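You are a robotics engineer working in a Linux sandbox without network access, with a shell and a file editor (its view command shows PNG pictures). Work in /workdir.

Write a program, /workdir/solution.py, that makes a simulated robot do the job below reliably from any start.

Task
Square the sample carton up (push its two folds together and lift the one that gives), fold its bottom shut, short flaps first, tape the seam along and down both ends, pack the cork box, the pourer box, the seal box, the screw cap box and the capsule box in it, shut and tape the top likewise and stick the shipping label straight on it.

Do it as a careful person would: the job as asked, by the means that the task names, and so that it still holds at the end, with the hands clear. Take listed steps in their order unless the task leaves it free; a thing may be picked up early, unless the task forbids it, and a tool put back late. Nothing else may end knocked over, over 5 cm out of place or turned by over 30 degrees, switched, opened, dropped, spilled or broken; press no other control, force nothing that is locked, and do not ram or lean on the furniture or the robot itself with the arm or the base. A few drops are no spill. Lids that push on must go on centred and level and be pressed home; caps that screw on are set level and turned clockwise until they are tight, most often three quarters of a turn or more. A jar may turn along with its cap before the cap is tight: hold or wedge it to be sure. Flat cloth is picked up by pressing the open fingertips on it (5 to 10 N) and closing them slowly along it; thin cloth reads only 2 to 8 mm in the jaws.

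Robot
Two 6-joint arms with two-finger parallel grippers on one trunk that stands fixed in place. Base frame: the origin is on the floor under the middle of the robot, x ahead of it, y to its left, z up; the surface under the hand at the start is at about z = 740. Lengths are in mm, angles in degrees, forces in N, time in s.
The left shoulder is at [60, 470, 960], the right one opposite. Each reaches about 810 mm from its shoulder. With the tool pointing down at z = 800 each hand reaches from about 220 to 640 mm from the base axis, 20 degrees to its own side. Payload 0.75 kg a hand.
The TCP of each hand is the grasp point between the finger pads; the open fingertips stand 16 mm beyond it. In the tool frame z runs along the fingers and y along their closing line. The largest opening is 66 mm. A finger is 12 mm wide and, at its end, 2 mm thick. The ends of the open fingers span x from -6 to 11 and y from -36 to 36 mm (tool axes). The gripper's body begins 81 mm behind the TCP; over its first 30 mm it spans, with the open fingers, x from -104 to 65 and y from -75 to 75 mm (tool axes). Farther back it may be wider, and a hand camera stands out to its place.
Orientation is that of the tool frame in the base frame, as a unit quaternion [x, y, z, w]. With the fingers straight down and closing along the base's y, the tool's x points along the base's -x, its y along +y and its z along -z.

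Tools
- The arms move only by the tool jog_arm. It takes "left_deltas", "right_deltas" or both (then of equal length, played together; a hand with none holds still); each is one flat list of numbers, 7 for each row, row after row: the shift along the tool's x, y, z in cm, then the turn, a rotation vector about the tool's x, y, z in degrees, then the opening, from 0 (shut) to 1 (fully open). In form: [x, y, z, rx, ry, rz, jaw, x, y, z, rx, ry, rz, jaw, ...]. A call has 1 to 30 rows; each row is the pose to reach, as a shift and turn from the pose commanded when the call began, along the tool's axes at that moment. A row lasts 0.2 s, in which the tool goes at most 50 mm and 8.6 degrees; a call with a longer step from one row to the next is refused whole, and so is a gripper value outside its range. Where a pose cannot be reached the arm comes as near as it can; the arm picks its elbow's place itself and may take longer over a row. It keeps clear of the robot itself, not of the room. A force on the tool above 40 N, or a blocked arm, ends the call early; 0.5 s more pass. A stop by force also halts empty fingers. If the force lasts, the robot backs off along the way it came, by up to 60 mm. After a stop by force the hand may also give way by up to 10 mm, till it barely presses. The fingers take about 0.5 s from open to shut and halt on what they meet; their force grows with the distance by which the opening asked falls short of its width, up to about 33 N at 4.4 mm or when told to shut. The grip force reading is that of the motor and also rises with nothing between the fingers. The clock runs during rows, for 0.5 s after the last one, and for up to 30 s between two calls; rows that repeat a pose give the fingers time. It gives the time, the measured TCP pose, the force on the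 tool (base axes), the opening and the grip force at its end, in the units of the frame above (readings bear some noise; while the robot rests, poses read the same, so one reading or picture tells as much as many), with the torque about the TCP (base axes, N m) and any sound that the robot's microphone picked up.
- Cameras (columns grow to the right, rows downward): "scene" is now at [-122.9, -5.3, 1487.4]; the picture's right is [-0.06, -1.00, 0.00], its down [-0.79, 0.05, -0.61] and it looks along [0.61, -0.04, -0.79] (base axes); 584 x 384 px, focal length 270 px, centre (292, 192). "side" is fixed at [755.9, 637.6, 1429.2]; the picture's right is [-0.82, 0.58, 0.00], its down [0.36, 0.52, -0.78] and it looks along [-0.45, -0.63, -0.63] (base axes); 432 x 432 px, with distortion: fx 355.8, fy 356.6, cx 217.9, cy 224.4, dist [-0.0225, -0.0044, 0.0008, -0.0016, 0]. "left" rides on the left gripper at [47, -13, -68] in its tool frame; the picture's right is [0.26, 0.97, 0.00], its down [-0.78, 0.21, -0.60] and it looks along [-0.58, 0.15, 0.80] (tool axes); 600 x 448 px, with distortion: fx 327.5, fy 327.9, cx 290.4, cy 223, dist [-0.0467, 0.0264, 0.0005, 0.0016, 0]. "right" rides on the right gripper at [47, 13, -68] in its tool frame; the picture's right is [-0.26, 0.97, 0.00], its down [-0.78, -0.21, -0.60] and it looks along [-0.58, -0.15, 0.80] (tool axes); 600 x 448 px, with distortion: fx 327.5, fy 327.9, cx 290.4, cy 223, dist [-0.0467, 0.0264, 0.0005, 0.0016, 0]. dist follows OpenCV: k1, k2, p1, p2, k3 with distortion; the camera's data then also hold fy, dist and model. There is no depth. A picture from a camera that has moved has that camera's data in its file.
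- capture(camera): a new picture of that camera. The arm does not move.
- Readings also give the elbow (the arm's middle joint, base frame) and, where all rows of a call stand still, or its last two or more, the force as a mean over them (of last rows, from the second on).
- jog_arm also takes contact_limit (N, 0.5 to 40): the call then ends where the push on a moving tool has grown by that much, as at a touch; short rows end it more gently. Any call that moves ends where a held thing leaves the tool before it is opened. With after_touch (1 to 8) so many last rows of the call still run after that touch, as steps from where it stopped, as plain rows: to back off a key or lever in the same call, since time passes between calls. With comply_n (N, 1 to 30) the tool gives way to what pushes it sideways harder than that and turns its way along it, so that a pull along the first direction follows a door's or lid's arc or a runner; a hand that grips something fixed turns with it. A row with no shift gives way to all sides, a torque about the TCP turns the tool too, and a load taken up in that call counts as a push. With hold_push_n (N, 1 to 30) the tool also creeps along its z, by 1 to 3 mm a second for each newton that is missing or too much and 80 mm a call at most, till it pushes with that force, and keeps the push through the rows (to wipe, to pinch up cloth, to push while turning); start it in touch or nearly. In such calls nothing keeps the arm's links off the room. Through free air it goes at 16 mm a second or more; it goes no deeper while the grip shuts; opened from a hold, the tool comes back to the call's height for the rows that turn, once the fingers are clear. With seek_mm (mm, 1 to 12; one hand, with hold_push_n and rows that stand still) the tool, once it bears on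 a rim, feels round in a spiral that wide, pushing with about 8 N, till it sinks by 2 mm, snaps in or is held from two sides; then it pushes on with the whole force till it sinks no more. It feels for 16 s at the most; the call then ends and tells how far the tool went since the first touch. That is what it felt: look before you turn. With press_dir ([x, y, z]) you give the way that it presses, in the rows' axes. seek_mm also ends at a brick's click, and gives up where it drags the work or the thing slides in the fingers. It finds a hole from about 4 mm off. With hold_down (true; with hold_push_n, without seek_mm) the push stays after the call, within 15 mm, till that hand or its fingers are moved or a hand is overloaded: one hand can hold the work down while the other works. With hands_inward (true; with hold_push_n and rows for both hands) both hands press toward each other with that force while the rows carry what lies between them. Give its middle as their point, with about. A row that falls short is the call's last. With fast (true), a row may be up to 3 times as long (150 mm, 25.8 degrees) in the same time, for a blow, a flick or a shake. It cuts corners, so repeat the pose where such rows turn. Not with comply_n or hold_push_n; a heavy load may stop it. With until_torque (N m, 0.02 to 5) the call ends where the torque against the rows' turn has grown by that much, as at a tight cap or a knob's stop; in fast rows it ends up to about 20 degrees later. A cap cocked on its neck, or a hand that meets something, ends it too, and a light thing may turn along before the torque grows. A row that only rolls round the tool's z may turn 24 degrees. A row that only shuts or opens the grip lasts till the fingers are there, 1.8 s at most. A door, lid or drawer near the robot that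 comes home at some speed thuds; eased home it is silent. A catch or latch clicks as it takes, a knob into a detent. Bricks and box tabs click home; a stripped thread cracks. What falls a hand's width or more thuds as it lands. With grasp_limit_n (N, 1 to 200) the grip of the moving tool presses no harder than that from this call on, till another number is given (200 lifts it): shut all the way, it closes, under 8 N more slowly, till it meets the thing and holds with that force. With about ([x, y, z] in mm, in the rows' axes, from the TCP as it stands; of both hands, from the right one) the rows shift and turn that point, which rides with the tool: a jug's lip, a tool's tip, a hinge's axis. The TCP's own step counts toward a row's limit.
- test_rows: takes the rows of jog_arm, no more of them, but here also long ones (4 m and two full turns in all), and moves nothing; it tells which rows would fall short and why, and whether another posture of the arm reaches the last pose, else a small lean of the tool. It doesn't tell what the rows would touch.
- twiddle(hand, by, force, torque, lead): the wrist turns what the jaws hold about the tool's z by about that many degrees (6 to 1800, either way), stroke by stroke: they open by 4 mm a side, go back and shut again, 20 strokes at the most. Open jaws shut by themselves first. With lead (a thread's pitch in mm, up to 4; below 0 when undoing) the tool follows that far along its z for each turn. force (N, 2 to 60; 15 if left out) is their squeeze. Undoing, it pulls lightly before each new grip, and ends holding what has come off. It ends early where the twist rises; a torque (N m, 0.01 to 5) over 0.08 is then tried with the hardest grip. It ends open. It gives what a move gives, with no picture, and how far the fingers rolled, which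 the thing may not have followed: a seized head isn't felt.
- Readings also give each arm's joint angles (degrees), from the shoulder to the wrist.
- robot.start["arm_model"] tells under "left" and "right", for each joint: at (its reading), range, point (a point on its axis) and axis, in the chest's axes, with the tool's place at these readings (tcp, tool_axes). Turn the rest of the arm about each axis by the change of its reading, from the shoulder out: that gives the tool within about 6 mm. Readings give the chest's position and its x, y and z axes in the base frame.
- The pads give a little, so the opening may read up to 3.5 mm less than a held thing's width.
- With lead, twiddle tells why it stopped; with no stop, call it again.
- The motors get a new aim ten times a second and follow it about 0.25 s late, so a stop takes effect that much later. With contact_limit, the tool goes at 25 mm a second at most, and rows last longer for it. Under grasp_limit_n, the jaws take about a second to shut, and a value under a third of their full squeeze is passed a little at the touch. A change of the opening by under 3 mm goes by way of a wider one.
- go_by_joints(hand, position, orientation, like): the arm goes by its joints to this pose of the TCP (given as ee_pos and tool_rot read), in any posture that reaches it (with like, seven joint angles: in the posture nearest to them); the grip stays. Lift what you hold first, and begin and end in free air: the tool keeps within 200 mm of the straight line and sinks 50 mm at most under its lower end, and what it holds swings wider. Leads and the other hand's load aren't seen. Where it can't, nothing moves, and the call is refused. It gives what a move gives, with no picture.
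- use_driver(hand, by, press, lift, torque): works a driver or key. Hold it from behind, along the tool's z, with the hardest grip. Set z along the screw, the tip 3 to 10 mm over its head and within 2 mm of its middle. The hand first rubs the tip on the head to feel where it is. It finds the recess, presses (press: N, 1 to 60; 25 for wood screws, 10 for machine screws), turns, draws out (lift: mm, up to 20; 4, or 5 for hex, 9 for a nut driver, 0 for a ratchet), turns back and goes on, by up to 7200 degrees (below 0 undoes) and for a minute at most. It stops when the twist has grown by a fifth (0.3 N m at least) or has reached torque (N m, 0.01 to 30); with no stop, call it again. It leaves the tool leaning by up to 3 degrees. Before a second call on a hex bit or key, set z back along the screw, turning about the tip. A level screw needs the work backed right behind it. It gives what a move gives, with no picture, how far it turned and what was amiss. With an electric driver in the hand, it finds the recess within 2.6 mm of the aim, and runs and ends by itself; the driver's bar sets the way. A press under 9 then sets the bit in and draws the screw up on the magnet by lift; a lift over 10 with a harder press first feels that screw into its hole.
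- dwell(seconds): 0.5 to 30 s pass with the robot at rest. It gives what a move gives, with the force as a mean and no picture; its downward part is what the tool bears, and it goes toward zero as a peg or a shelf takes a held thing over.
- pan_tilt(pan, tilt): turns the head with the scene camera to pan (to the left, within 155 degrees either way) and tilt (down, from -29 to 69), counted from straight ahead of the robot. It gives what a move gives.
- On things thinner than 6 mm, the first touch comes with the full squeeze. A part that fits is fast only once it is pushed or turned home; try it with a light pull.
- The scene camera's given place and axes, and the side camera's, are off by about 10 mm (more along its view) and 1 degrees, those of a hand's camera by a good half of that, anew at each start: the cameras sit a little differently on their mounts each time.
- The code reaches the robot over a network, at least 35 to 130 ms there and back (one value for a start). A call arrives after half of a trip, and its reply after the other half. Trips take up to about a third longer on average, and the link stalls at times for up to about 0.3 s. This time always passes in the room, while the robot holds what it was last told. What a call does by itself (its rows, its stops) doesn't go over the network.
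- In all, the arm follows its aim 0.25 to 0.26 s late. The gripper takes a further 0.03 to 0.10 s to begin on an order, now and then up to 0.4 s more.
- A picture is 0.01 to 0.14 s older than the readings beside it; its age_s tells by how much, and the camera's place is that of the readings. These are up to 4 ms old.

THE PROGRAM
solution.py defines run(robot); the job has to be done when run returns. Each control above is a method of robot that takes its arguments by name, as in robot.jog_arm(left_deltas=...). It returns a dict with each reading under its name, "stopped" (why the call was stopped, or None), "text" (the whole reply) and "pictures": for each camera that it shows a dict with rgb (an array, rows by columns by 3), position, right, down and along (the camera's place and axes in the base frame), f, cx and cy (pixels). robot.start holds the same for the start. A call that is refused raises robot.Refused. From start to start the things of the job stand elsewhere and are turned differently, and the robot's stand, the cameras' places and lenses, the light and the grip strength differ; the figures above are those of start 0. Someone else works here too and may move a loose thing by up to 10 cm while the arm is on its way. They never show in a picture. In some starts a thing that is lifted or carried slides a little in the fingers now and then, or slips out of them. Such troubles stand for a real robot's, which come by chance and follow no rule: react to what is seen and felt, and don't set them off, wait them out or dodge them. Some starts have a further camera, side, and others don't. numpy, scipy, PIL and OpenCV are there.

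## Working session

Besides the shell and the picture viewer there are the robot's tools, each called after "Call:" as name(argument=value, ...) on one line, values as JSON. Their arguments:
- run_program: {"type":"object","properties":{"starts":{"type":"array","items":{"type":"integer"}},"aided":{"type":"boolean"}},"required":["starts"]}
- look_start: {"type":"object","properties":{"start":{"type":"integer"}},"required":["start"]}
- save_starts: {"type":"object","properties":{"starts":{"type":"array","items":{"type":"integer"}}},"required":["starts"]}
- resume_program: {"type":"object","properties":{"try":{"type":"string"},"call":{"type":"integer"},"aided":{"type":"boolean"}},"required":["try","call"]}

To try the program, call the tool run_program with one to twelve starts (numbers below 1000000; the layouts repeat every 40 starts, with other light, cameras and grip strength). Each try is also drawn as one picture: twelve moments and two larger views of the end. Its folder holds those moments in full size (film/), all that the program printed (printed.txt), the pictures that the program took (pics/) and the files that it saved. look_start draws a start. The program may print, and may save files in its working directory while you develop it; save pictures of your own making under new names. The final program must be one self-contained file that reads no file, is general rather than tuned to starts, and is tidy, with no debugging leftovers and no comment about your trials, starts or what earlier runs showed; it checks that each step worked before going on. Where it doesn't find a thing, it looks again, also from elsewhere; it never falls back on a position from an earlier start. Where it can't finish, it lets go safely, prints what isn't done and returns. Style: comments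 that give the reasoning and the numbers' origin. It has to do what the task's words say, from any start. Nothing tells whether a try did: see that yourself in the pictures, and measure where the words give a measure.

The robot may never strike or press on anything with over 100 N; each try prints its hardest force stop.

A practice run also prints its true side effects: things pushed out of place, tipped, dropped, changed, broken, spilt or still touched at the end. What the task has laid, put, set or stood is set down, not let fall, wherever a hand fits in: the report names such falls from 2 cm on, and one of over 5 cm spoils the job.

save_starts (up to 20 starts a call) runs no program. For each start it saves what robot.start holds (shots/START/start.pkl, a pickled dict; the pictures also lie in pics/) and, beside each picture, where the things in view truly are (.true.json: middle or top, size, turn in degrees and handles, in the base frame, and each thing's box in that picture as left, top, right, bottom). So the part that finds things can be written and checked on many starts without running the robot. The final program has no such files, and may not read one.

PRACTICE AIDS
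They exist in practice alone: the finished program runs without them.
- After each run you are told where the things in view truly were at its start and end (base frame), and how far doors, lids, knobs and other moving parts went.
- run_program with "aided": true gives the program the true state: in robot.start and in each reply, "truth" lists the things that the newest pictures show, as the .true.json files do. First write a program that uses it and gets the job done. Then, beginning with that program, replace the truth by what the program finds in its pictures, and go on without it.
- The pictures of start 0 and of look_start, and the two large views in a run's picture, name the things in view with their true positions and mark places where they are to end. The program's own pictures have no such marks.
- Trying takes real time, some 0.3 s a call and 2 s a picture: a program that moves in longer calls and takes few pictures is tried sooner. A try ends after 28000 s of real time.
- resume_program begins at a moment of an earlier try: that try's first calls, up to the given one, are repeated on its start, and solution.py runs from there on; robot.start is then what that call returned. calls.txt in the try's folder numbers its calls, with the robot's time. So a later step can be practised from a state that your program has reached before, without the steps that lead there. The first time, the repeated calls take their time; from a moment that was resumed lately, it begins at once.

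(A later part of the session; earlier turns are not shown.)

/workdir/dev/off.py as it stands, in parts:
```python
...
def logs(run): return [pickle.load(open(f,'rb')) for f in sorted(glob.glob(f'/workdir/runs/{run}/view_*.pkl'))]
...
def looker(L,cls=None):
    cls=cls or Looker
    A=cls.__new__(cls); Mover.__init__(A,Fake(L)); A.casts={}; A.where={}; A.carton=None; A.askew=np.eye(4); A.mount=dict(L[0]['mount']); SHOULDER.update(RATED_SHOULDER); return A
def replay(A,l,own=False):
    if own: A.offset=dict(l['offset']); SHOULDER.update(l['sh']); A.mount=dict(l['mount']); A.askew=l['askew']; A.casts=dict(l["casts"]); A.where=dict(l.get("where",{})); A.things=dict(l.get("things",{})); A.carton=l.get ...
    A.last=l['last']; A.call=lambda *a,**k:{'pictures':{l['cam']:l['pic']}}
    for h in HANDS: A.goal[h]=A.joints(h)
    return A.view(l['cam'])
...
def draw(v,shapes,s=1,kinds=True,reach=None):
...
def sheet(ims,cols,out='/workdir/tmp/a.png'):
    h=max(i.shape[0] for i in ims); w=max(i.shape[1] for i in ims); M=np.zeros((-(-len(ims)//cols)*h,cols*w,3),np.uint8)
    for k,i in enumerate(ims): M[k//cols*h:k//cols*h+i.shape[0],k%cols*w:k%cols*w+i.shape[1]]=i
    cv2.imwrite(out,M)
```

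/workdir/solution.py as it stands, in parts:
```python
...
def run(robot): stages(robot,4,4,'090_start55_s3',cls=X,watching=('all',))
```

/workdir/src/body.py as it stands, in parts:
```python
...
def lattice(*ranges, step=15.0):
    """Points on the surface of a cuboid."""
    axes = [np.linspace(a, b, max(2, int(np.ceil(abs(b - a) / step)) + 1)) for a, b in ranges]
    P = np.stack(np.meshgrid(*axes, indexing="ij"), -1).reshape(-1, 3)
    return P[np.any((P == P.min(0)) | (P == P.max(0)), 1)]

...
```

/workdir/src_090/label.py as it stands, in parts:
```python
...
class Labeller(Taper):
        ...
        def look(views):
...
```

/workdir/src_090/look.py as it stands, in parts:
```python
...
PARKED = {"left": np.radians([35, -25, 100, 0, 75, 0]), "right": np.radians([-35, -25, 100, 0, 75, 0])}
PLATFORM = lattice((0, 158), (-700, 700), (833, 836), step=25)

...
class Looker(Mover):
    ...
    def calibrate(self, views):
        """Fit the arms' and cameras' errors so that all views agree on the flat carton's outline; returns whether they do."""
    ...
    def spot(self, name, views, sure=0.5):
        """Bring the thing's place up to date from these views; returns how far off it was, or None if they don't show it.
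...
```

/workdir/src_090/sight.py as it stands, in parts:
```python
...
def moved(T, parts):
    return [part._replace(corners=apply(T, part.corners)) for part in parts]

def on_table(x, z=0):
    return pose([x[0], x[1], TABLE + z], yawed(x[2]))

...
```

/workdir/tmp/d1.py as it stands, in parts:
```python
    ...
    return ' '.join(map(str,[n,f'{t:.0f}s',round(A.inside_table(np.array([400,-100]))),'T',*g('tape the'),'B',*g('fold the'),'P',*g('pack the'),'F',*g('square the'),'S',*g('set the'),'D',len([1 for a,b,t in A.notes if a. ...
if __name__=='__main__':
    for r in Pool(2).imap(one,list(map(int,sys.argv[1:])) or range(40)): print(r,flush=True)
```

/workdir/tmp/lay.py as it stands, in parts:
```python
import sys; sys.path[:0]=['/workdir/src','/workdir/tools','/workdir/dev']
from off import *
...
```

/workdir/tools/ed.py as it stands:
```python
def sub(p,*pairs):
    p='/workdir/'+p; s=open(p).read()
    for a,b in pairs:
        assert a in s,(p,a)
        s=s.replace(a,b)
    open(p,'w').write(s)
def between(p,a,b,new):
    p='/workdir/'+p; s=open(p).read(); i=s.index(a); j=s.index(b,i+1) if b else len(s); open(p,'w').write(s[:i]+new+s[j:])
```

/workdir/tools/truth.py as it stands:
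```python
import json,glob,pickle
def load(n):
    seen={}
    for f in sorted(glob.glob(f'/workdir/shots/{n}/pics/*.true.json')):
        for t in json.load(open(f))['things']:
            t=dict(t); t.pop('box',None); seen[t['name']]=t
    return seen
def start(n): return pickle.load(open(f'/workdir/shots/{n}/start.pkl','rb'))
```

```bash
cd /workdir && cat tmp/lay.py; cat > tmp/k6.py <<'E'
import sys; sys.path[:0]=['/workdir/tools']
from truth import *
import numpy as np
for ns in ([18,1018,1058,1098,1138,1178,1218],[26,1026,1066,1106,1146],[30,1030,1070,1110,1150],[6,1006,1046],[12,1012,1052],[20,1020,1060]):
    for n in ns:
        t=load(n); print(n,n%40,' '.join(f"{k[:7]}{np.round(v['centre'][:2]).astype(int).tolist()}{v.get('yaw',v.get('turn',0)):.0f}".replace(' ','') for k,v in sorted(t.items()) if 'centre' in v and any(w in k for w in ('gun','leaf','label','cork','carton')))[:200])
E
python tmp/k6.py
```

```text
import sys; sys.path[:0]=['/workdir/src','/workdir/tools','/workdir/dev']
from off import *
import truth
ims=[]; LAY={}
for n in range(40):
    S=truth.start(n)
    class R:
        start=S
        def capture(s,camera): return S
    A=Looker(R()); v=A.view('scene'); T=truth.load(n)
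    f=find([v],THINGS['flat carton'].parts,((230,580),(-330,60)),np.arange(-135,-40,4))
    box=[(b,T[b+' box']) for b in BOXES if b+' box' in T]
    fs=[(find([v],THINGS[b].parts,np.add(np.array(t['centre'][:2])[:,None],[-60,60]),np.arange(0,180,10),reaches=(15,5)),t) for b,t in box[:4]]
    d=np.median([np.array(t['centre'][:2])-g.x[:2] for g,t in fs if g],0)
    get=lambda name,f,dy=0: np.r_[T[name]['centre'][:2],T[name]['yaw']+dy] if name in T else f.x+[*d,0]
    o={'flat':get('sample carton',f)}
    g=find([v],THINGS['gun'].parts,((400,850),(-850,-350)),np.arange(-40,60,4)); o['gun']=g.x+[*d,0]
    if 'red tape gun' in T: t=T['red tape gun']; o['gun']=np.r_[(on_table([*t['centre'][:2],t['yaw']])@pose([142,-52,0]))[:2,3],t['yaw']]
    l=find([v],THINGS['leaflet'].parts,((530,790),(-450,-120)),np.arange(-24,17,4),around=THINGS['leaflet'].around); o['leaflet']=l.x+[*d,0]
    if 'leaflet' in T: t=T['leaflet']; o['leaflet']=np.r_[(on_table([*t['centre'][:2],t['yaw']+90])@pose([-96,0,0]))[:2,3],t['yaw']+90]
    o['label']=get('shipping label',find([v],THINGS['label'].parts,((450,760),(-100,350)),np.arange(-60,61,6)),90)
    for b in BOXES:
        o[b]=get(b+' box',None if b+' box' in T else find([v],THINGS[b].parts,((150,700),(-200,480)),np.arange(0,180,10),reaches=(15,5)))
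    V=[v]
    if 'side' in S['pictures']: V.append(A.view('side'))
    for w in V: w.T=shifted(w.T,[*d,0]) if w is v else w.T
    A.map_table(V); o['rims']=A.rims; v.T=shifted(v.T,[*-d,0])
    if n==37: o['gun']=np.array([590,-560,10.])
    if n==29: o['leaflet']=np.array([640,-250,-5.])
    LAY[n]=o
    im=np.full((300,360,3),255,np.uint8); px=lambda P: np.round(np.c_[(450-P[:,1])/3.5,(1000-P[:,0])/3]*[1,1]).astype(np.int32)
    px=lambda P: np.round(np.c_[(480-P[:,1])/3.6,(1080-P[:,0])/3.6]).astype(np.int32)
    def poly(x,parts,c):
        for p in moved(on_table(x),parts): cv2.fillConvexPoly(im,cv2.convexHull(px(p.corners)),c)
    gx,gy=np.meshgrid(np.arange(100,1060,7.),np.arange(-800,470,7.)); P=np.c_[gx.ravel(),gy.ravel(),np.full(gx.size,740.)]
    for p in px(P[v.kinds_at(P-[*d,0])==KINDS.index('table')]): im[p[1]:p[1]+2,p[0]:p[0]+2]=(250,230,220)
    poly([0,0,0],[Part(0,corners((0,150),(-650,650),(0,1)))],(90,90,90))
    poly(o['leaflet'],[Part(0,corners((0,190),(-210,210),(0,1)))],(200,200,200)); poly(o['flat'],THINGS['flat carton'].parts,(100,150,190)); poly(o['gun'],THINGS['gun'].parts+[Part(0,drum(0,0,12,0,1))],(0,120,255))
    poly(o['label'],[Part(0,corners((-33,85),(-60,60),(0,1)))],(30,30,30)); poly(o['label'],THINGS['label'].parts,(180,180,180))
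    for b,c in zip(BOXES,((0,0,255),(255,0,0),(0,170,0),(0,210,230),(150,150,150))): poly(o[b],THINGS[b].parts,c)
    cv2.putText(im,str(n),(5,25),0,0.8,(0,0,0),2); ims.append(im[40:280])
pickle.dump(LAY,open('/workdir/dev/layouts.pkl','wb')); sheet(ims,6)
18 18 corkbo[305,-55]85 labelf[577,-23]-100 leaflet[683,-332]-99 sample[320,-260]-95 sample[212,-422]0 sample[399,-438]0 sample[306,-430]0 sample[414,-268]0 sample[413,-233]0 sample[323,-225]0 shippin[551,-
1018 18 corkbo[305,-55]85 labelf[577,-23]-100 sample[320,-260]-95 sample[212,-422]0 sample[399,-438]0 sample[306,-430]0 sample[414,-268]0 sample[233,-218]0 sample[413,-233]0 sample[323,-225]0 shippin[551,-18]
1058 18 corkbo[305,-55]85 labelf[577,-23]-100 sample[320,-260]-95 sample[400,-437]0 sample[306,-430]0 sample[227,-253]0 sample[414,-268]0 sample[234,-218]0 sample[413,-233]0 sample[323,-225]0 shippin[551,-18]
1098 18 corkbo[305,-55]85 leaflet[683,-332]-99 sample[320,-260]-95 sample[399,-438]0 sample[306,-430]0 sample[227,-253]0 sample[414,-268]0 sample[233,-218]0 sample[413,-233]0 sample[323,-225]0 shippin[551,-18
1138 18 corkbo[305,-55]85 sample[320,-260]-95 sample[212,-422]0 sample[399,-438]0 sample[306,-430]0 sample[227,-253]0 sample[414,-268]0 sample[233,-218]0 sample[413,-233]0 sample[323,-225]0 shippin[551,-18]-1
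1178 18 corkbo[305,-55]85 labelf[577,-23]-100 leaflet[683,-332]-99 sample[320,-260]-95 sample[212,-422]0 sample[399,-438]0 sample[306,-430]0 sample[414,-268]0 sample[413,-233]0 sample[323,-225]0 shippin[551,-
1218 18 corkbo[305,-55]85 sample[320,-260]-95 sample[212,-422]0 sample[399,-438]0 sample[306,-430]0 sample[227,-253]0 sample[414,-268]0 sample[233,-218]0 sample[413,-233]0 sample[323,-225]0 shippin[551,-18]-1
26 26 corkbo[295,75]-87 sample[428,-141]-90 sample[334,-310]0 sample[521,-310]0 sample[428,-310]0 sample[334,-140]0 sample[521,-141]0 sample[338,-105]0 sample[428,-105]0 sample[338,-345]0 shippin[572,122]-8
1026 26 corkbo[295,75]-87 labelf[598,127]-80 sample[428,-140]-90 sample[334,-310]0 sample[428,-310]0 sample[334,-140]0 sample[338,-105]0 sample[518,-105]0 sample[428,-105]0 sample[338,-345]0 shippin[572,122]-
1066 26 corkbo[295,75]-87 labelf[598,126]-80 sample[428,-141]-90 sample[334,-310]0 sample[428,-310]0 sample[334,-140]0 sample[338,-105]0 sample[518,-105]0 sample[428,-105]0 sample[338,-345]0 shippin[572,122]-
1106 26 corkbo[295,75]-87 sample[428,-141]-90 sample[334,-310]0 sample[521,-310]0 sample[428,-310]0 sample[334,-140]0 sample[338,-105]0 sample[428,-105]0 sample[338,-345]0 sample[427,-346]0 shippin[572,122]-8
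1146 26 corkbo[295,75]-87 sample[428,-141]-90 sample[334,-310]0 sample[428,-310]0 sample[334,-140]0 sample[521,-141]0 sample[338,-105]0 sample[428,-105]0 sample[338,-345]0 sample[427,-346]0 shippin[572,122]-8
30 30 corkbo[204,140]-89 labelf[531,60]-90 redtap[374,-606]10 sample[345,-165]-90 sample[251,-335]0 sample[439,-335]0 sample[345,-335]0 sample[255,-130]0 sample[435,-130]0 sample[345,-130]0 shippin[505,60]-
1030 30 corkbo[204,140]-89 labelf[531,60]-90 redtap[374,-606]10 sample[345,-165]-90 sample[251,-335]0 sample[439,-335]0 sample[345,-335]0 sample[255,-130]0 sample[435,-130]0 sample[345,-130]0 shippin[505,60]-
1070 30 corkbo[204,140]-89 labelf[531,60]-90 leaflet[709,-270]-90 redtap[374,-606]10 sample[345,-165]-90 sample[439,-335]0 sample[345,-335]0 sample[345,-130]0 sample[435,-370]0 sample[345,-370]0 shippin[505,6
1110 30 corkbo[204,140]-89 redtap[374,-606]10 sample[345,-165]-90 sample[251,-335]0 sample[439,-335]0 sample[345,-335]0 sample[255,-130]0 sample[255,-370]0 sample[435,-370]0 sample[345,-370]0 shippin[505,60]-
1150 30 corkbo[204,140]-89 labelf[531,60]-90 leaflet[709,-270]-90 redtap[374,-606]10 sample[345,-165]-90 sample[251,-335]0 sample[439,-335]0 sample[345,-335]0 sample[255,-130]0 sample[345,-130]0 shippin[505,6
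6 6 corkbo[306,231]-143 sample[325,-168]-76 sample[274,-355]0 sample[456,-311]0 sample[365,-333]0 sample[234,-190]0 sample[416,-146]0 sample[230,-155]0 sample[404,-113]0 sample[317,-134]0 shippin[589,26]-
1006 6 corkbo[306,231]-143 sample[325,-168]-76 sample[274,-355]0 sample[456,-312]0 sample[365,-334]0 sample[234,-190]0 sample[416,-146]0 sample[230,-155]0 sample[404,-113]0 sample[317,-134]0 shippin[589,25]-
1046 6 corkbo[306,231]-143 sample[325,-168]-76 sample[456,-312]0 sample[365,-334]0 sample[234,-190]0 sample[416,-146]0 sample[230,-155]0 sample[404,-113]0 sample[317,-134]0 sample[373,-368]0 shippin[589,25]-
12 12 corkbo[285,90]-86 sample[395,-115]-90 sample[301,-285]0 sample[395,-285]0 sample[301,-115]0 sample[489,-115]0 sample[305,-80]0 sample[485,-80]0 sample[395,-80]0 sample[305,-320]0 shippin[555,110]-90
1012 12 corkbo[285,90]-86 sample[395,-115]-90 sample[301,-285]0 sample[489,-285]0 sample[395,-285]0 sample[301,-115]0 sample[489,-115]0 sample[305,-80]0 sample[485,-80]0 sample[395,-80]0 shippin[555,110]-90
1052 12 corkbo[285,90]-86 sample[395,-115]-90 sample[301,-285]0 sample[395,-285]0 sample[301,-115]0 sample[489,-115]0 sample[305,-80]0 sample[485,-80]0 sample[395,-80]0 sample[305,-320]0 shippin[555,110]-90
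20 20 corkbo[285,190]-86 labelf[581,210]-90 sample[395,-15]-90 sample[301,-185]0 sample[395,-185]0 sample[301,-15]0 sample[489,-15]0 sample[305,20]0 sample[485,20]0 sample[395,20]0 shippin[555,210]-90
1020 20 corkbo[285,190]-86 labelf[581,210]-90 sample[395,-15]-90 sample[301,-185]0 sample[395,-185]0 sample[301,-15]0 sample[489,-15]0 sample[305,20]0 sample[485,20]0 sample[395,20]0 shippin[555,210]-90
1060 20 corkbo[285,190]-86 labelf[581,210]-90 sample[395,-15]-90 sample[301,-185]0 sample[395,-185]0 sample[301,-15]0 sample[489,-15]0 sample[305,20]0 sample[485,20]0 sample[395,20]0 shippin[555,210]-90
```

```bash
cd /workdir && cut -c1-220 runs/090_start98/log.txt | head -30; cut -c1-300 runs/090_start98/printed.txt | head; python - <<'E'
import sys; sys.path[:0]=['/workdir/tools']
from truth import *
for k,v in load(18).items(): print(k,v['centre'],v.get('yaw'))
E
```

```text
2 ===== 0 survey t 0.0 cpu 0
6 v0 spot flat carton [ 345. -253.  -94.] 69.4
6 v0 spot leaflet [ 614. -334.   -9.] 92.3
52 v20 calibration [ 1.4 -5.7 -0.4  1.9 -0.4  1.3  2.7  8.4] 88.3
58 v23 spot flat carton [ 273. -265.  -94.] 52.3
58 v23 spot leaflet [ 536. -352.  -10.] 80.0
58 v23 spot label [508. -22. -10.] 82.1
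58 v23 spot gun [ 473. -646.   30.] 87.8
58 v23 spot cork [302. -62.  85.] 77.6
58 v23 spot pourer [337. 204. 106.] 50.0
58 v23 spot seal [398. -26. 109.] 50.0
58 v23 spot screw cap [251.  95.   4.] 70.2
58 v23 spot capsule [449. 217. 143.] 62.4
58 ===== 1 lay_out t 137.9 cpu 14
58 v23 tape the carton [ 355 -200  -55] -11.4
Traceback (most recent call last):
  File "/workdir/dev/dbg4.py", line 38, in stages
    try: getattr(A,name)()
         ~~~~~~~~~~~~~~~^^
  File "/workdir/src/job.py", line 65, in lay_out
    self.taping = Carton(*self.choose("tape the carton", near(370, -190, -49, range(-15, 46, 15), range(-20, 41, 10), range(-6, 7, 3)), self.rate_taping, 10), BOTTOM_UP)
                          ~~~~~~~~~~~^^^^^^^^^^^^^^^^^^^^^^^^^^^^^^^^^^^^^^^^^^^^^^^^^^^^^^^^^^^^^^^^^^^^^^^^^^^^^^^^^^^^^^^^^^^^^^^^^^^^^^^^^^^^^^^^^^^^^^^^
  File "/workdir/src/plan.py", line 82, in choose
    raise Stuck(f"there is no way to {what}")
arms.Stuck: there is no way to tape the carton

FAILED lay_out Stuck('there is no way to tape the carton')
sample carton [320.0, -260.0, 742.0] -95.0
cork box [305.0, -55.0, 759.0] 85.0Traceback (most recent call last):
  File "<stdin>", line 3, in <module>
KeyError: 'centre'
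```

View /workdir/runs/090_start98/film.png

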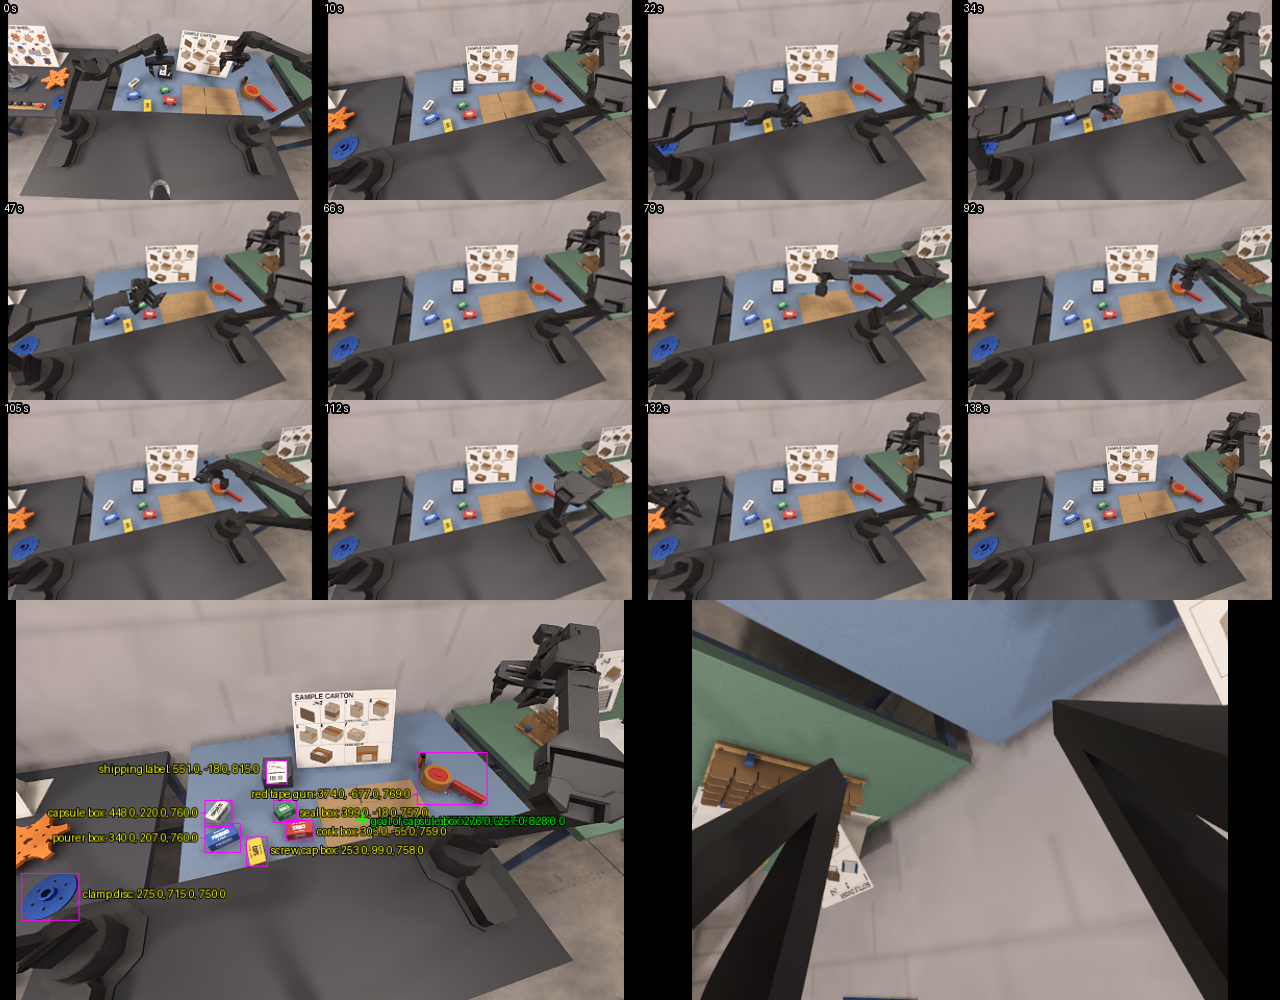

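```bash
cd /workdir && cat src/sight.py; cat dev/off.py; cat dev/dbg3.py
```

```text
from body import *
import copy
import cv2
from collections import namedtuple
from itertools import product
from scipy.ndimage import map_coordinates
from scipy.optimize import least_squares

# ---- Seeing: a thing is found by laying its known outline on the edges of its colour ----

# Each colour as (log red/green, log blue/green), counted from the table's blue: that cancels the light and the camera's cast.
# The figures are the things' mean colours in the pictures; most are given twice, in the light and in the shade.
TINTS = (("table", 0, 0), ("table", -0.03, 0.07), ("white", 0.1, -0.14), ("white", 0.16, -0.2), ("card", 0.35, -0.49), ("card", 0.3, -0.4),
         ("tape", 0.55, -0.75), ("tape", 0.55, -1.0), ("red", 0.8, -0.2), ("red", 1.15, -0.25), ("yellow", 0.13, -0.8), ("yellow", 0.28, -1.1),
         ("green", -0.42, -0.45), ("blue", -0.22, 0.36), ("blue", -0.03, 0.24))
KINDS = ("hidden", "dark", "grey", "table", "white", "card", "tape", "red", "yellow", "green", "blue")

# A convex piece of a thing. Edges at its `loose` corners are not true edges and are left out of a fit.
Part = namedtuple("Part", "colours corners loose", defaults=((),))
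# support: the share of the outline in sight that lies on an edge of the picture.
Fit = namedtuple("Fit", "x support")

def corners(*ranges):
    return np.array(list(product(*ranges)), float)

def cuboid(size):
    return corners(*[(-s / 2, s / 2) for s in size])

def moved(T, parts):
    return [part._replace(corners=apply(T, part.corners)) for part in parts]

def on_table(x, z=0):
    return pose([x[0], x[1], TABLE + z], yawed(x[2]))

class View:
    """A picture with its camera's pose and each pixel's kind. `blockers` are clusters of points on the robot, whose dark
    and grey pixels count as hidden. `casts` keeps each camera's colour and brightness of the table."""
    def __init__(self, picture, T, blockers, casts, camera):
        self.T, self.camera = T, camera
        self.focus, self.centre = np.array([picture["f"], picture.get("fy", picture["f"])]), np.array([picture["cx"], picture["cy"]])
        self.dist = picture.get("dist", (0, 0, 0, 0, 0))
        self.rgb = cv2.GaussianBlur(np.asarray(picture["rgb"], np.float32), (0, 0), 0.7)
        log = np.log(self.rgb + 4)
        tint, light = log[..., [0, 2]] - log[..., [1]], log[..., 1]
        # The table's colour is the median of the bright, bluish pixels where the table must be.
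        px = self.pixels(np.stack(np.meshgrid(np.arange(270, 620, 6.0), np.arange(-750, 360, 6.0), TABLE), -1).reshape(-1, 3))
        t, l = (m[px[1], px[0]] for m in (tint, light))
        blue = px[2] & (np.abs(t[:, 1] - t[:, 0] - 0.3) < 0.22) & (l > 4.2)
        if camera not in casts and blue.sum() > 300:
            casts[camera] = np.median(t[blue], 0), np.median(l[blue])
        cast, level = casts.get(camera, ((-0.11, 0.12), 4.9))
        tint, self.light = tint - cast, log.max(2) - level - 0.12
        self.redness = tint[..., 0]
        nearest = np.argmin([(tint[..., 0] - a) ** 2 + (tint[..., 1] - b) ** 2 for _, a, b in TINTS], 0)
        self.kind = np.array([KINDS.index(name) for name, *_ in TINTS], np.uint8)[nearest]
        # White is brighter than the table; what is under a quarter as bright has no colour to speak of.
        self.kind[self.shows("white") & (self.light < -0.05)] = KINDS.index("grey")
        self.kind[(self.light < -1.35) | self.shows("grey", "table") & (self.light < -0.7)] = KINDS.index("dark")
        self.kind = self.behind(blockers, self.shows("dark", "grey")).kind

    def shows(self, *kinds):
        return np.isin(self.kind, [KINDS.index(kind) for kind in kinds])

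    def behind(self, clusters, where=True):
        """The same view with all that these clusters of points cover marked as hidden."""
        view, mask = copy.copy(self), np.zeros_like(self.kind)
        for P in clusters:
            P = P[(P - self.T[:3, 3]) @ self.T[:3, 2] > 8]
            if len(P) > 2:
                cv2.fillConvexPoly(mask, cv2.convexHull(np.clip(self.project(P), -9e3, 9e3).astype(np.int32)), 1)
        view.kind = self.kind * ~((mask > 0) & where)
        return view

    def scale(self, P):
        """Pixels per millimetre at these points."""
        return self.focus[0] / np.linalg.norm(P.mean(0) - self.T[:3, 3])

    def project(self, P, T=None):
        """OpenCV's lens model, held in check far outside the picture, where its polynomial would fold back."""
        T = self.T if T is None else T
        c = (P - T[:3, 3]) @ T[:3, :3]
        x, y = (c[..., i] / np.maximum(c[..., 2], 1) for i in (0, 1))
        r, (k1, k2, p1, p2, k3) = np.minimum(x * x + y * y, 2), self.dist
        g = 1 + r * (k1 + r * (k2 + r * k3))
        return np.stack([x * g + 2 * p1 * x * y + p2 * (r + 2 * np.minimum(x * x, 2)),
                         y * g + p1 * (r + 2 * np.minimum(y * y, 2)) + 2 * p2 * x * y], -1) * self.focus + self.centre

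    def within(self, px):
        col, row = np.moveaxis(np.round(np.clip(px, -1e4, 1e4)).astype(int), -1, 0)
        inside = (col >= 0) & (row >= 0) & (col < self.rgb.shape[1]) & (row < self.rgb.shape[0])
        return col * inside, row * inside, inside

    def pixels(self, P):
        col, row, inside = self.within(self.project(P))
        return col, row, inside & ((P - self.T[:3, 3]) @ self.T[:3, 2] > 10)

    def kinds_at(self, P):
        col, row, inside = self.pixels(P)
        return self.kind[row, col] * inside

    def outline(self, parts):
        """Places along the parts' joint outline, 3.5 pixels or mm apart, as weights on their stacked corners; with the outward
        normal in the picture and the part's number for each."""
        V = np.vstack([part.corners for part in parts])
        c = (V - self.T[:3, 3]) @ self.T[:3, :3]
        if c[:, 2].min() < 10:
            return np.zeros((0, len(V))), np.zeros((0, 2)), np.zeros(0, int)
        flat, first = c[:, :2] / c[:, 2:] * self.focus, np.cumsum([0] + [len(part.corners) for part in parts])
        rings = [a + cv2.convexHull(flat[a:b].astype(np.float32), returnPoints=False)[:, 0] for a, b in zip(first, first[1:])]
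        sides = []
        for ring in rings:
            along = flat[np.roll(ring, -1)] - flat[ring]
            sides.append(along[:, ::-1] * [1, -1] / (np.linalg.norm(along, axis=1, keepdims=True) + 1e-9))
        weights, normals, owners = [np.zeros((0, len(V)))], [], []
        for k, (ring, outward) in enumerate(zip(rings, sides)):
            for i, j, normal in zip(ring, np.roll(ring, -1), outward):
                if i - first[k] in parts[k].loose or j - first[k] in parts[k].loose:
                    continue
                n = int(min(np.linalg.norm(flat[i] - flat[j]), np.linalg.norm(V[i] - V[j])) / 3.5 + 0.5)
                W = np.zeros((n, len(V)))
                W[:, j] = (np.arange(n) + 0.5) / max(n, 1)
                W[:, i] = 1 - W[:, j]
                p = (W @ c)[:, :2] / (W @ c)[:, 2:] * self.focus + 0.05 * normal
                covered = [((p[:, None] - flat[other]) * s).sum(2).max(1) < 0 for other, s in zip(rings, sides)]
                W = W[~np.any(covered, 0)]
                weights.append(W)
                normals += [normal] * len(W)
                owners += [k] * len(W)
        return np.vstack(weights), np.reshape(normals, (-1, 2)), np.array(owners, int)

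    def edges(self, parts, reach):
        """Look across the expected outline, `reach` mm either way, for the nearest place where the part's colour ends.
        Returns the outline's weights and normals, the pixels found, and how many places were in sight."""
        W, normals, owners = self.outline(parts)
        V = np.vstack([part.corners for part in parts])
        expected, reach = self.project(W @ V), int(np.clip(reach * self.scale(V), 3, 70))
        steps = np.arange(-reach - 4, reach + 5)
        col, row, inside = self.within(expected[:, None] + steps[:, None] * normals[:, None])
        kind = self.kind[row, col] * inside
        own = np.array([[name in part.colours for name in KINDS] for part in parts])[owners[:, None], kind]
        other, at = ~own & (kind > 0), np.arange(3, len(steps) - 4)
        ends = own[:, at] & own[:, at - 1] & own[:, at - 2] & ~own[:, at + 1] & other[:, at + 2] & other[:, at + 3] & (kind[:, at + 4] > 0)
        in_sight = (kind[:, reach + 1:reach + 9] > 0).all(1)
        found = ends.any(1)
        rough = steps[at[np.argmin(np.abs(steps[at] + 0.5) + 999 * ~ends, 1)]] + 0.5
        # The edge lies where the colour is halfway from the inner to the outer one, which blur does not shift.
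        fine = np.linspace(-3, 3, 13)
        line = expected[:, None] + (rough[:, None] + fine)[..., None] * normals[:, None]
        rgb = np.stack([map_coordinates(self.rgb[..., c], (line[..., 1], line[..., 0]), order=1, mode="nearest") for c in range(3)], -1)
        rgb -= 0.7 * rgb.mean(2, keepdims=True)
        step = rgb[:, :2].mean(1) - rgb[:, -2:].mean(1)
        level = np.einsum("ijk,ik->ij", rgb - rgb[:, -2:].mean(1, keepdims=True), step) / ((step ** 2).sum(1, keepdims=True) + 1e-6)
        at_edge = expected + (rough - 3.25 + 0.5 * np.clip(3 * level - 1, 0, 1).sum(1))[:, None] * normals
        return W[found], normals[found], at_edge[found], np.count_nonzero(in_sight | found)

def refine(views, shape, x, leeway, reaches=(15, 6, 2.5), cameras=None):
    """Fit x so that the outline of shape(x) lies on the pictures' edges, looking less far for them each round.
    leeway: how far each number may be off; cameras(x): the views' poses, where x holds their errors too."""
    x = first = np.array(x, float)
    stack = lambda x: np.vstack([part.corners for part in shape(x)])
    for reach in reaches:
        for view, T in zip(views, cameras(x) if cameras else ()):
            view.T = T
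        found = [view.edges(shape(x), reach) for view in views]
        scale = np.concatenate([np.full(len(W), view.scale(stack(x))) for view, (W, *_) in zip(views, found)])

        def misfit(x):
            V, poses = stack(x), cameras(x) if cameras else [view.T for view in views]
            return np.concatenate([((view.project(W @ V, T) - px) * normals).sum(1) for view, T, (W, normals, px, _) in zip(views, poses, found)])

        # A Cauchy loss disarms edges of other things. Neighbouring points err alike, so each counts as 2.5 pixels uncertain.
        soft = np.maximum(reach * scale / 4, 1.0)
        tamed = lambda r: np.sign(r) * soft * np.sqrt(np.log1p((r / soft) ** 2)) / 2.5
        x = least_squares(lambda x: np.r_[tamed(misfit(x)), (x - first) / leeway], x, x_scale=leeway, max_nfev=12).x
    support = np.count_nonzero(np.abs(misfit(x)) < np.maximum(1.6, 1.5 * scale)) / max(sum(count for *_, count in found), 14)
    return Fit(x, support)

def candidates(views, parts, area, yaws, count):
    """Rough places (x, y, yaw) at which the thing shows its own colour in most pictures and the table's in none, best first.
    The pictures are laid on a 5 mm grid at a few heights; a place's score is then a sum of shifted copies of these maps."""
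    cell, (low, high) = 5.0, np.transpose(area)
    points = []
    for part in parts:
        V, rng = part.corners, np.random.default_rng(0)
        mix = np.vstack([np.eye(len(V)), rng.dirichlet(np.full(len(V), 1.2 / len(V)), 50)])
        P = V.mean(0) + 0.88 * (mix @ V - V.mean(0))
        levels = np.linspace(P[:, 2].min(), P[:, 2].max(), 2 + int(np.ptp(P[:, 2]) / 40))
        points += [(part.colours, levels[np.argmin(np.abs(levels - p[2]))], p[:2]) for p in P]
    pad = int(max(np.linalg.norm(p) for *_, p in points) / cell) + 2
    size = ((high - low) / cell).astype(int) + 1
    grid = low + cell * (np.moveaxis(np.indices(size + 2 * pad), 0, -1) - pad)
    maps = {}
    for colours, z in {point[:2] for point in points}:
        worth = np.array([1.0 if kind in colours else 0 if kind == "hidden" else -1.0 if kind == "table" else -0.25 for kind in KINDS], np.float32)
        maps[colours, z] = sum(worth[view.kinds_at(np.dstack([grid, np.full(grid.shape[:2], TABLE + z)]))] for view in views)
    score = np.zeros((len(yaws), *size), np.float32)
    for k, yaw in enumerate(yaws):
        R = yawed(yaw)[:2, :2]
        for colours, z, p in points:
            i, j = np.round(R @ p / cell).astype(int) + pad
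            score[k] += maps[colours, z][i:i + size[0], j:j + size[1]]
    for _ in range(count):
        k, i, j = np.unravel_index(score.argmax(), score.shape)
        if score[k, i, j] < 0.1 * len(points):
            return
        yield np.r_[low + cell * np.array([i, j]), yaws[k]]
        score[:, max(i - 7, 0):i + 8, max(j - 7, 0):j + 8] = -1

def find(views, parts, area, yaws, count=3, reaches=(18, 7, 2.5), around=()):
    """The best fit of a thing that stands on the table within this area, or None."""
    best = None
    for x in candidates(views, [*parts, *around], area, yaws, count):
        fit = refine(views, lambda x: moved(on_table(x), parts), x, np.array([15, 15, 15.0]), reaches)
        best = fit if best is None or fit.support > best.support else best
        if best.support > 0.7:
            break
    return best
"""offline replay of logged views"""
import sys; sys.path[:0]=['/workdir/src','/workdir/tools','/workdir/dev']
from look import *
import look, pickle, glob, time
np.set_printoptions(precision=2,suppress=True,linewidth=200)
PAL=np.array([(255,0,255),(0,0,0),(110,110,110),(120,150,200),(255,255,255),(190,150,100),(255,128,0),(255,0,0),(255,255,0),(0,200,0),(0,0,255)],np.uint8)
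def logs(run): return [pickle.load(open(f,'rb')) for f in sorted(glob.glob(f'/workdir/runs/{run}/view_*.pkl'))]
class Fake:
    def __init__(s,L): s.L=L; s.start={**L[0]['last'],'pictures':{}}
def looker(L,cls=None):
    cls=cls or Looker
    A=cls.__new__(cls); Mover.__init__(A,Fake(L)); A.casts={}; A.where={}; A.carton=None; A.askew=np.eye(4); A.mount=dict(L[0]['mount']); SHOULDER.update(RATED_SHOULDER); return A
def replay(A,l,own=False):
    if own: A.offset=dict(l['offset']); SHOULDER.update(l['sh']); A.mount=dict(l['mount']); A.askew=l['askew']; A.casts=dict(l["casts"]); A.where=dict(l.get("where",{})); A.things=dict(l.get("things",{})); A.carton=l.get("carton")
    A.last=l['last']; A.call=lambda *a,**k:{'pictures':{l['cam']:l['pic']}}
    for h in HANDS: A.goal[h]=A.joints(h)
    return A.view(l['cam'])
def truths(L): return {t['name']:t for l in L for t in (l['truth'] or [])}
def draw(v,shapes,s=1,kinds=True,reach=None):
    im=v.rgb.astype(np.uint8)
    im=cv2.resize(np.hstack([im,PAL[v.kind]]) if kinds else im,None,fx=s,fy=s,interpolation=cv2.INTER_NEAREST)
    dot=lambda p,c:cv2.circle(im,tuple(np.round(np.clip((p+0.5)*s-0.5,-1e4,1e4)).astype(int).tolist()),1,c,-1)
    for parts in shapes:
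        W,n,o=v.outline(parts)
        for p in v.project(W@np.vstack([p.corners for p in parts])): dot(p,(0,255,0))
        if reach:
            for p in v.edges(parts,reach)[2]: dot(p,(255,0,0))
    return np.ascontiguousarray(im[...,::-1])
def sheet(ims,cols,out='/workdir/tmp/a.png'):
    h=max(i.shape[0] for i in ims); w=max(i.shape[1] for i in ims); M=np.zeros((-(-len(ims)//cols)*h,cols*w,3),np.uint8)
    for k,i in enumerate(ims): M[k//cols*h:k//cols*h+i.shape[0],k%cols*w:k%cols*w+i.shape[1]]=i
    cv2.imwrite(out,M)
"""logging of views for offline work"""
import sys; sys.path[:0]=['/workdir/src','/workdir/dev']
from dbg2 import *
from look import *
class Logged:
    def call(self,name,**kw):
        r=super().call(name,**kw)
        if name=='capture': self.truth=r.get('truth')
        return r
    def keep(self,view,picture):
        i=len(glob.glob('view_*.pkl'))
        pickle.dump(dict(n=self.calls,cam=view.camera,pic=picture,last={k:v for k,v in self.last.items() if k not in('pictures','truth','text')},truth=self.truth,
             offset=dict(self.offset),sh=dict(SHOULDER),mount=dict(self.mount),askew=self.askew,casts=dict(self.casts),carton=self.carton,where=dict(self.where),things=dict(self.things)),open(f'view_{i:03d}.pkl','wb'))
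    def note(self,what,best=None,top=None):
        log(self.calls,f'v{len(glob.glob("view_*.pkl"))-1}',what,best,None if not top else round(top,1))
    def report(self,reply):
        extra=[l for l in reply["text"].split("\n") if not l.startswith(("t:","left_","left joints","right_","right joints","chest","head","stops so","stopped in"))]
        big={h:reply[h+'_force'] for h in HANDS if np.linalg.norm(reply[h+'_force'])>28}
        if big: log(self.calls,'  force',big)
        if extra or reply["stopped"]: log(self.calls,'REPLY',reply["stopped"],extra)
def log(*a):
    with open('log.txt','a') as f: print(*a,file=f)
```

```bash
cd /workdir && export OMP_NUM_THREADS=1 OPENBLAS_NUM_THREADS=1; cat > tmp/k7.py <<'E'
import sys; sys.path[:0]=['/workdir/dev']
from off import *
L=logs('090_start98'); A=looker(L); A.note=lambda *a:print(*a)
V=[replay(A,l) for l in L[:21]]
A.spot('flat carton',V[:1],0.2)
parts=lambda: moved(on_table(A.where['flat carton']),THINGS['flat carton'].parts)
ims=[draw(V[0],[parts()],3,False,70)[400:900,650:1300]]
A.calibrate(V); print(A.where, Rot.from_matrix(A.askew[:3,:3]).as_rotvec(degrees=True),A.askew[:3,3])
ims.append(draw(V[0],[parts()],3,False,14)[400:900,650:1300])
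ims.append(draw(V[0],[],3,True)[400:900,584*3+650:584*3+1300])
sheet(ims,2)
E
python tmp/k7.py
```

```text
spot flat carton [ 345. -253.  -94.] 69.35483870967742
calibration [ 1.4 -5.7 -0.4  1.9 -0.4  1.3  2.7  8.4] 88.29880361832507
{'flat carton': array([ 317.62, -262.77,  -94.86])} [-2.14  1.37  1.05] [  2.41  13.83 -47.76]
```

View /workdir/tmp/a.png

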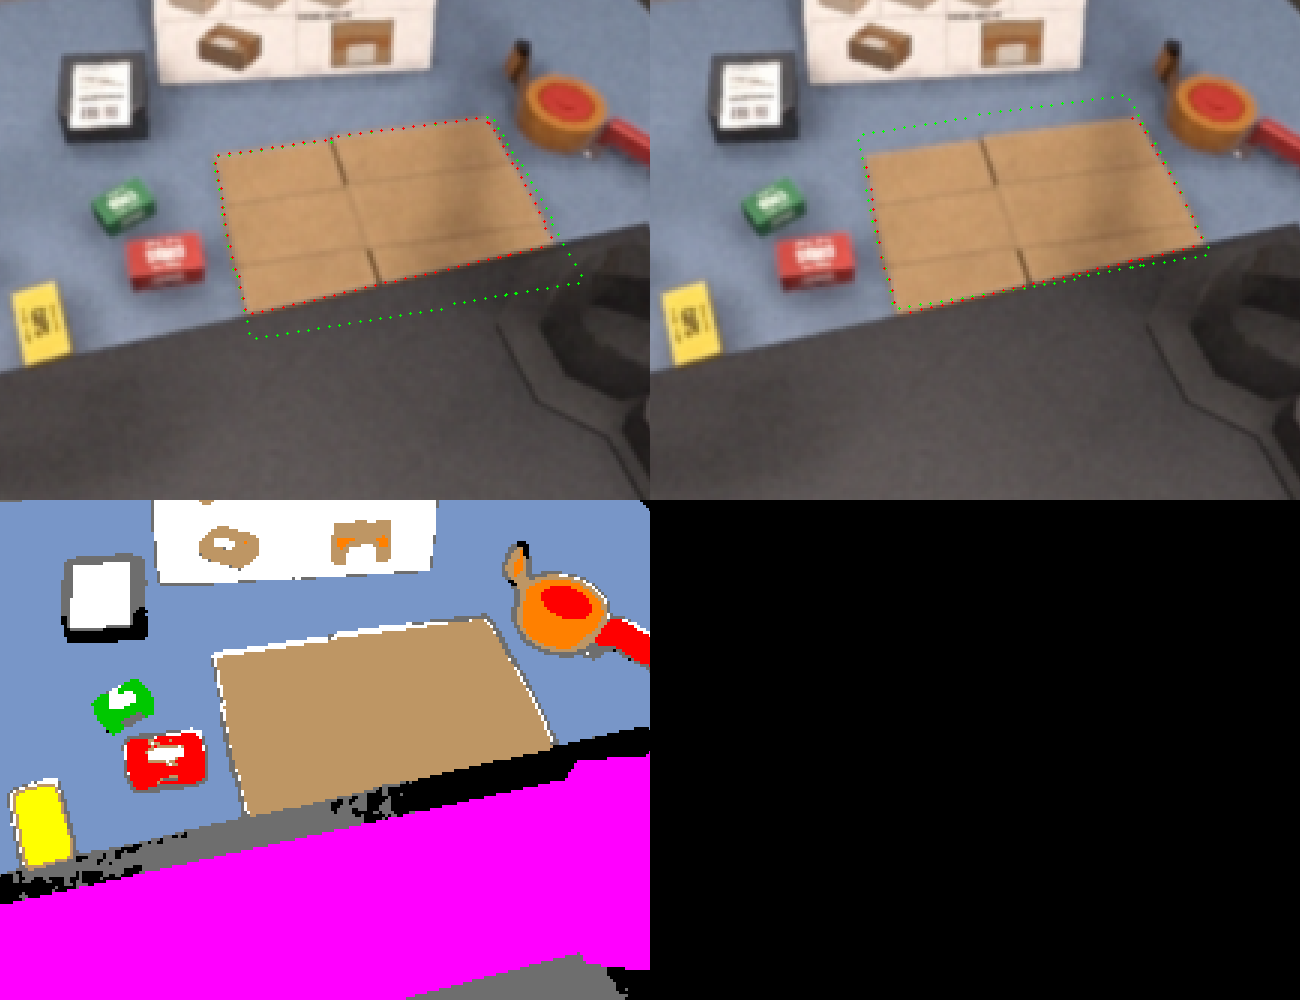

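```bash
cd /workdir && export OMP_NUM_THREADS=1 OPENBLAS_NUM_THREADS=1; cat > tmp/p1.py <<'E'
import sys; sys.path.insert(0,'/workdir/tools')
from ed import *
sub('src/look.py',("PLATFORM = lattice((0, 158), (-700, 700), (833, 836), step=25)","# The platform's top, which hides part of the table. It is taken 40 mm too wide, as the cameras are that far off at first.\nPLATFORM = lattice((0, 190), (-700, 700), (833, 836), step=25)"))
E
python tmp/p1.py; cat > tmp/k7.py <<'E'
import sys; sys.path[:0]=['/workdir/dev']
from off import *
from multiprocessing import Pool
import os
LAY=pickle.load(open('/workdir/dev/layouts.pkl','rb'))
def one(run):
    L=[pickle.load(open(f,'rb')) for f in sorted(glob.glob(f'/workdir/runs/{run}/view_*.pkl'))[:24]]; A=looker(L); notes=[]; A.note=lambda *a:notes.append(a)
    V=[replay(A,l) for l in L[:21]]; lay=LAY[int(run.split('start')[1])%40]
    A.spot('flat carton',V[:1],0.2); r=A.where['flat carton']-lay['flat']
    A.calibrate(V); c=notes[-1][2]; e=A.where['flat carton']-lay['flat']
    v=replay(A,L[23]); out=[]
    for n in ('label','cork','pourer','seal','screw cap','gun'):
        A.spot(n,[v]); out.append(str(np.round(A.where[n][:2]-lay[n][:2]).astype(int).tolist()).replace(' ','') if n in A.where else '-')
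    return ' '.join(map(str,[run,r.round(),e.round(),round(c),A.askew[:3,3].round(),Rot.from_matrix(A.askew[:3,:3]).as_rotvec(degrees=True).round(1),*out]))
if __name__=='__main__':
    for r in Pool(2).imap(one,[os.path.basename(r) for r in sorted(glob.glob('runs/090_*')+glob.glob('runs/087_*')+glob.glob('runs/086_*'))]): print(r,flush=True)
E
python tmp/k7.py
```

```text
086_start0 [-32.  12.  -2.] [0. 0. 1.] 93 [ 2. -6. -8.] [1.6 0.4 0.2] [-5,3] [-3,1] - [-3,3] [-5,1] [2,0]
086_start13 [-5. 16.  1.] [-3. -1.  0.] 94 [ 6. -0.  1.] [0.3 0.6 0.1] [-5,1] [-4,3] [-5,2] [-2,1] [-4,3] [-3,1]
086_start2 [-29.   9.  -0.] [3. 1. 1.] 94 [ 2. -5.  7.] [ 1.4 -0.1 -0.5] [0,5] [2,6] [0,5] [4,5] [-1,5] [13,-11]
086_start24 [ 18. -18.   0.] [-3.  3.  1.] 94 [ -3.   6. -10.] [-0.8 -0.7 -0.5] [-6,5] [-5,3] [-5,6] [-5,4] [-6,3] [5,10]
086_start5 [23. -2. -0.] [-1. -3. -0.] 97 [ 1.  7. -2.] [-0.7  0.3 -0.4] [-2,-1] [-1,0] [-1,-1] [-1,1] [-2,0] [7,10]
086_start7 [ 3. 10. -0.] [ 5. -0. -0.] 95 [ 4. -1. 13.] [0.2 0.3 0.1] [3,4] [4,1] [4,2] [3,4] [3,2] [0,6]
087_start41 [25.  2.  1.] [-0.  0.  0.] 94 [ 2.  6. -4.] [-0.9  0.3  0.6] [-4,2] [-2,2] [-4,3] [-2,2] [-2,1] [-7,1]
087_start42 [-19.   0.   0.] [3. 2. 1.] 94 [-1. -3. -1.] [ 0.8 -0.3 -0.1] [-2,6] [1,5] [0,5] [13,5] [-2,6] [15,-7]
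087_start56 [ 8. 10. -1.] [-3.  0. -0.] 95 [ 4.  4. -7.] [-0.2  0.4 -0.7] [-3,1] [-3,3] [-4,2] [-2,3] [-2,4] [-9,0]
087_start58 [-7. 26. -0.] [-5. -3. -0.] 90 [ 7. -2. -3.] [ 0.2  1.2 -0.1] [-5,-2] [-5,-1] [-4,0] [-3,-2] [-5,1] [-14,-16]
087_start60 [11. -3.  1.] [-3.  3.  0.] 97 [ 3.  6. 22.] [-0.6  0.2  0.7] [-8,5] [-6,4] [-7,5] [-7,5] [-9,3] [11,-3]
087_start66 [22.  2.  0.] [-7. -2. -1.] 91 [  2.   8. -10.] [-0.8  0.5  0.7] [-4,-3] [-5,0] [-5,-1] [1,-1] [-4,1] [-9,-5]
087_start70 [-8.  3. -1.] [ 2. -2. -0.] 94 [ 1. -2.  3.] [ 0.4  0.1 -0.3] [5,-2] [4,0] [3,0] [4,-1] [6,1] [-5,-4]
087_start73 [-13.  20.  -1.] [-2.  5.  1.] 92 [ 5. -2. -4.] [ 0.7  0.5 -1.1] [-5,8] [-6,7] [-4,6] [-3,7] [-5,5] [-6,20]
090_start106 [20. -0.  0.] [-5. -3. -1.] 90 [2. 8. 5.] [-0.8  0.2  1. ] [-2,-4] [-4,0] [-3,-1] [2,-1] [-2,1] [-9,-7]
090_start110 [ 8.  5. -0.] [-0. -0. -0.] 94 [  1.   1. -15.] [-0.3  0.4 -0.3] [0,-1] [6,-2] [4,1] [3,1] [4,2] [-3,0]
090_start52 [-8. 32. -0.] [-2. -1.  0.] 96 [  5.  -2. -32.] [ 1.   0.7 -0.2] [-4,1] [-3,-1] [-5,0] [-5,0] [-4,-1] [4,-8]
090_start54 [ -7. -24.   0.] [-8. -1.  0.] 91 [-6.  2. -5.] [-0.2 -1.  -0.1] [-10,1] [-4,3] [-5,0] [-9,0] [-6,4] [-14,24]
090_start55 [ 4. -5.  0.] [1. 4. 0.] 94 [-2.  2. -1.] [-0.1 -0.3  0.2] [-1,7] [0,6] [2,6] [1,9] [0,8] [0,-5]
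090_start57 [-4. -8.  1.] [ 3. -6. -1.] 89 [ -1.   0. -14.] [ 0.3 -0.   1.5] [2,-6] [1,-5] [2,-4] [2,-6] [4,-5] [-4,-3]
090_start59 [-6. 19.  0.] [2. 3. 1.] 95 [  0.  -1. -16.] [ 0.2  0.3 -0.5] [2,5] [2,3] [3,3] [1,5] [3,4] [-10,27]
090_start98 [27.  7.  1.] [-3. -3. -0.] 91 [  2.   5. -29.] [-0.9  1.   0.4] [-5,-3] [-3,-4] [-5,-4] [0,-4] [-5,-4] [-8,-12]
```

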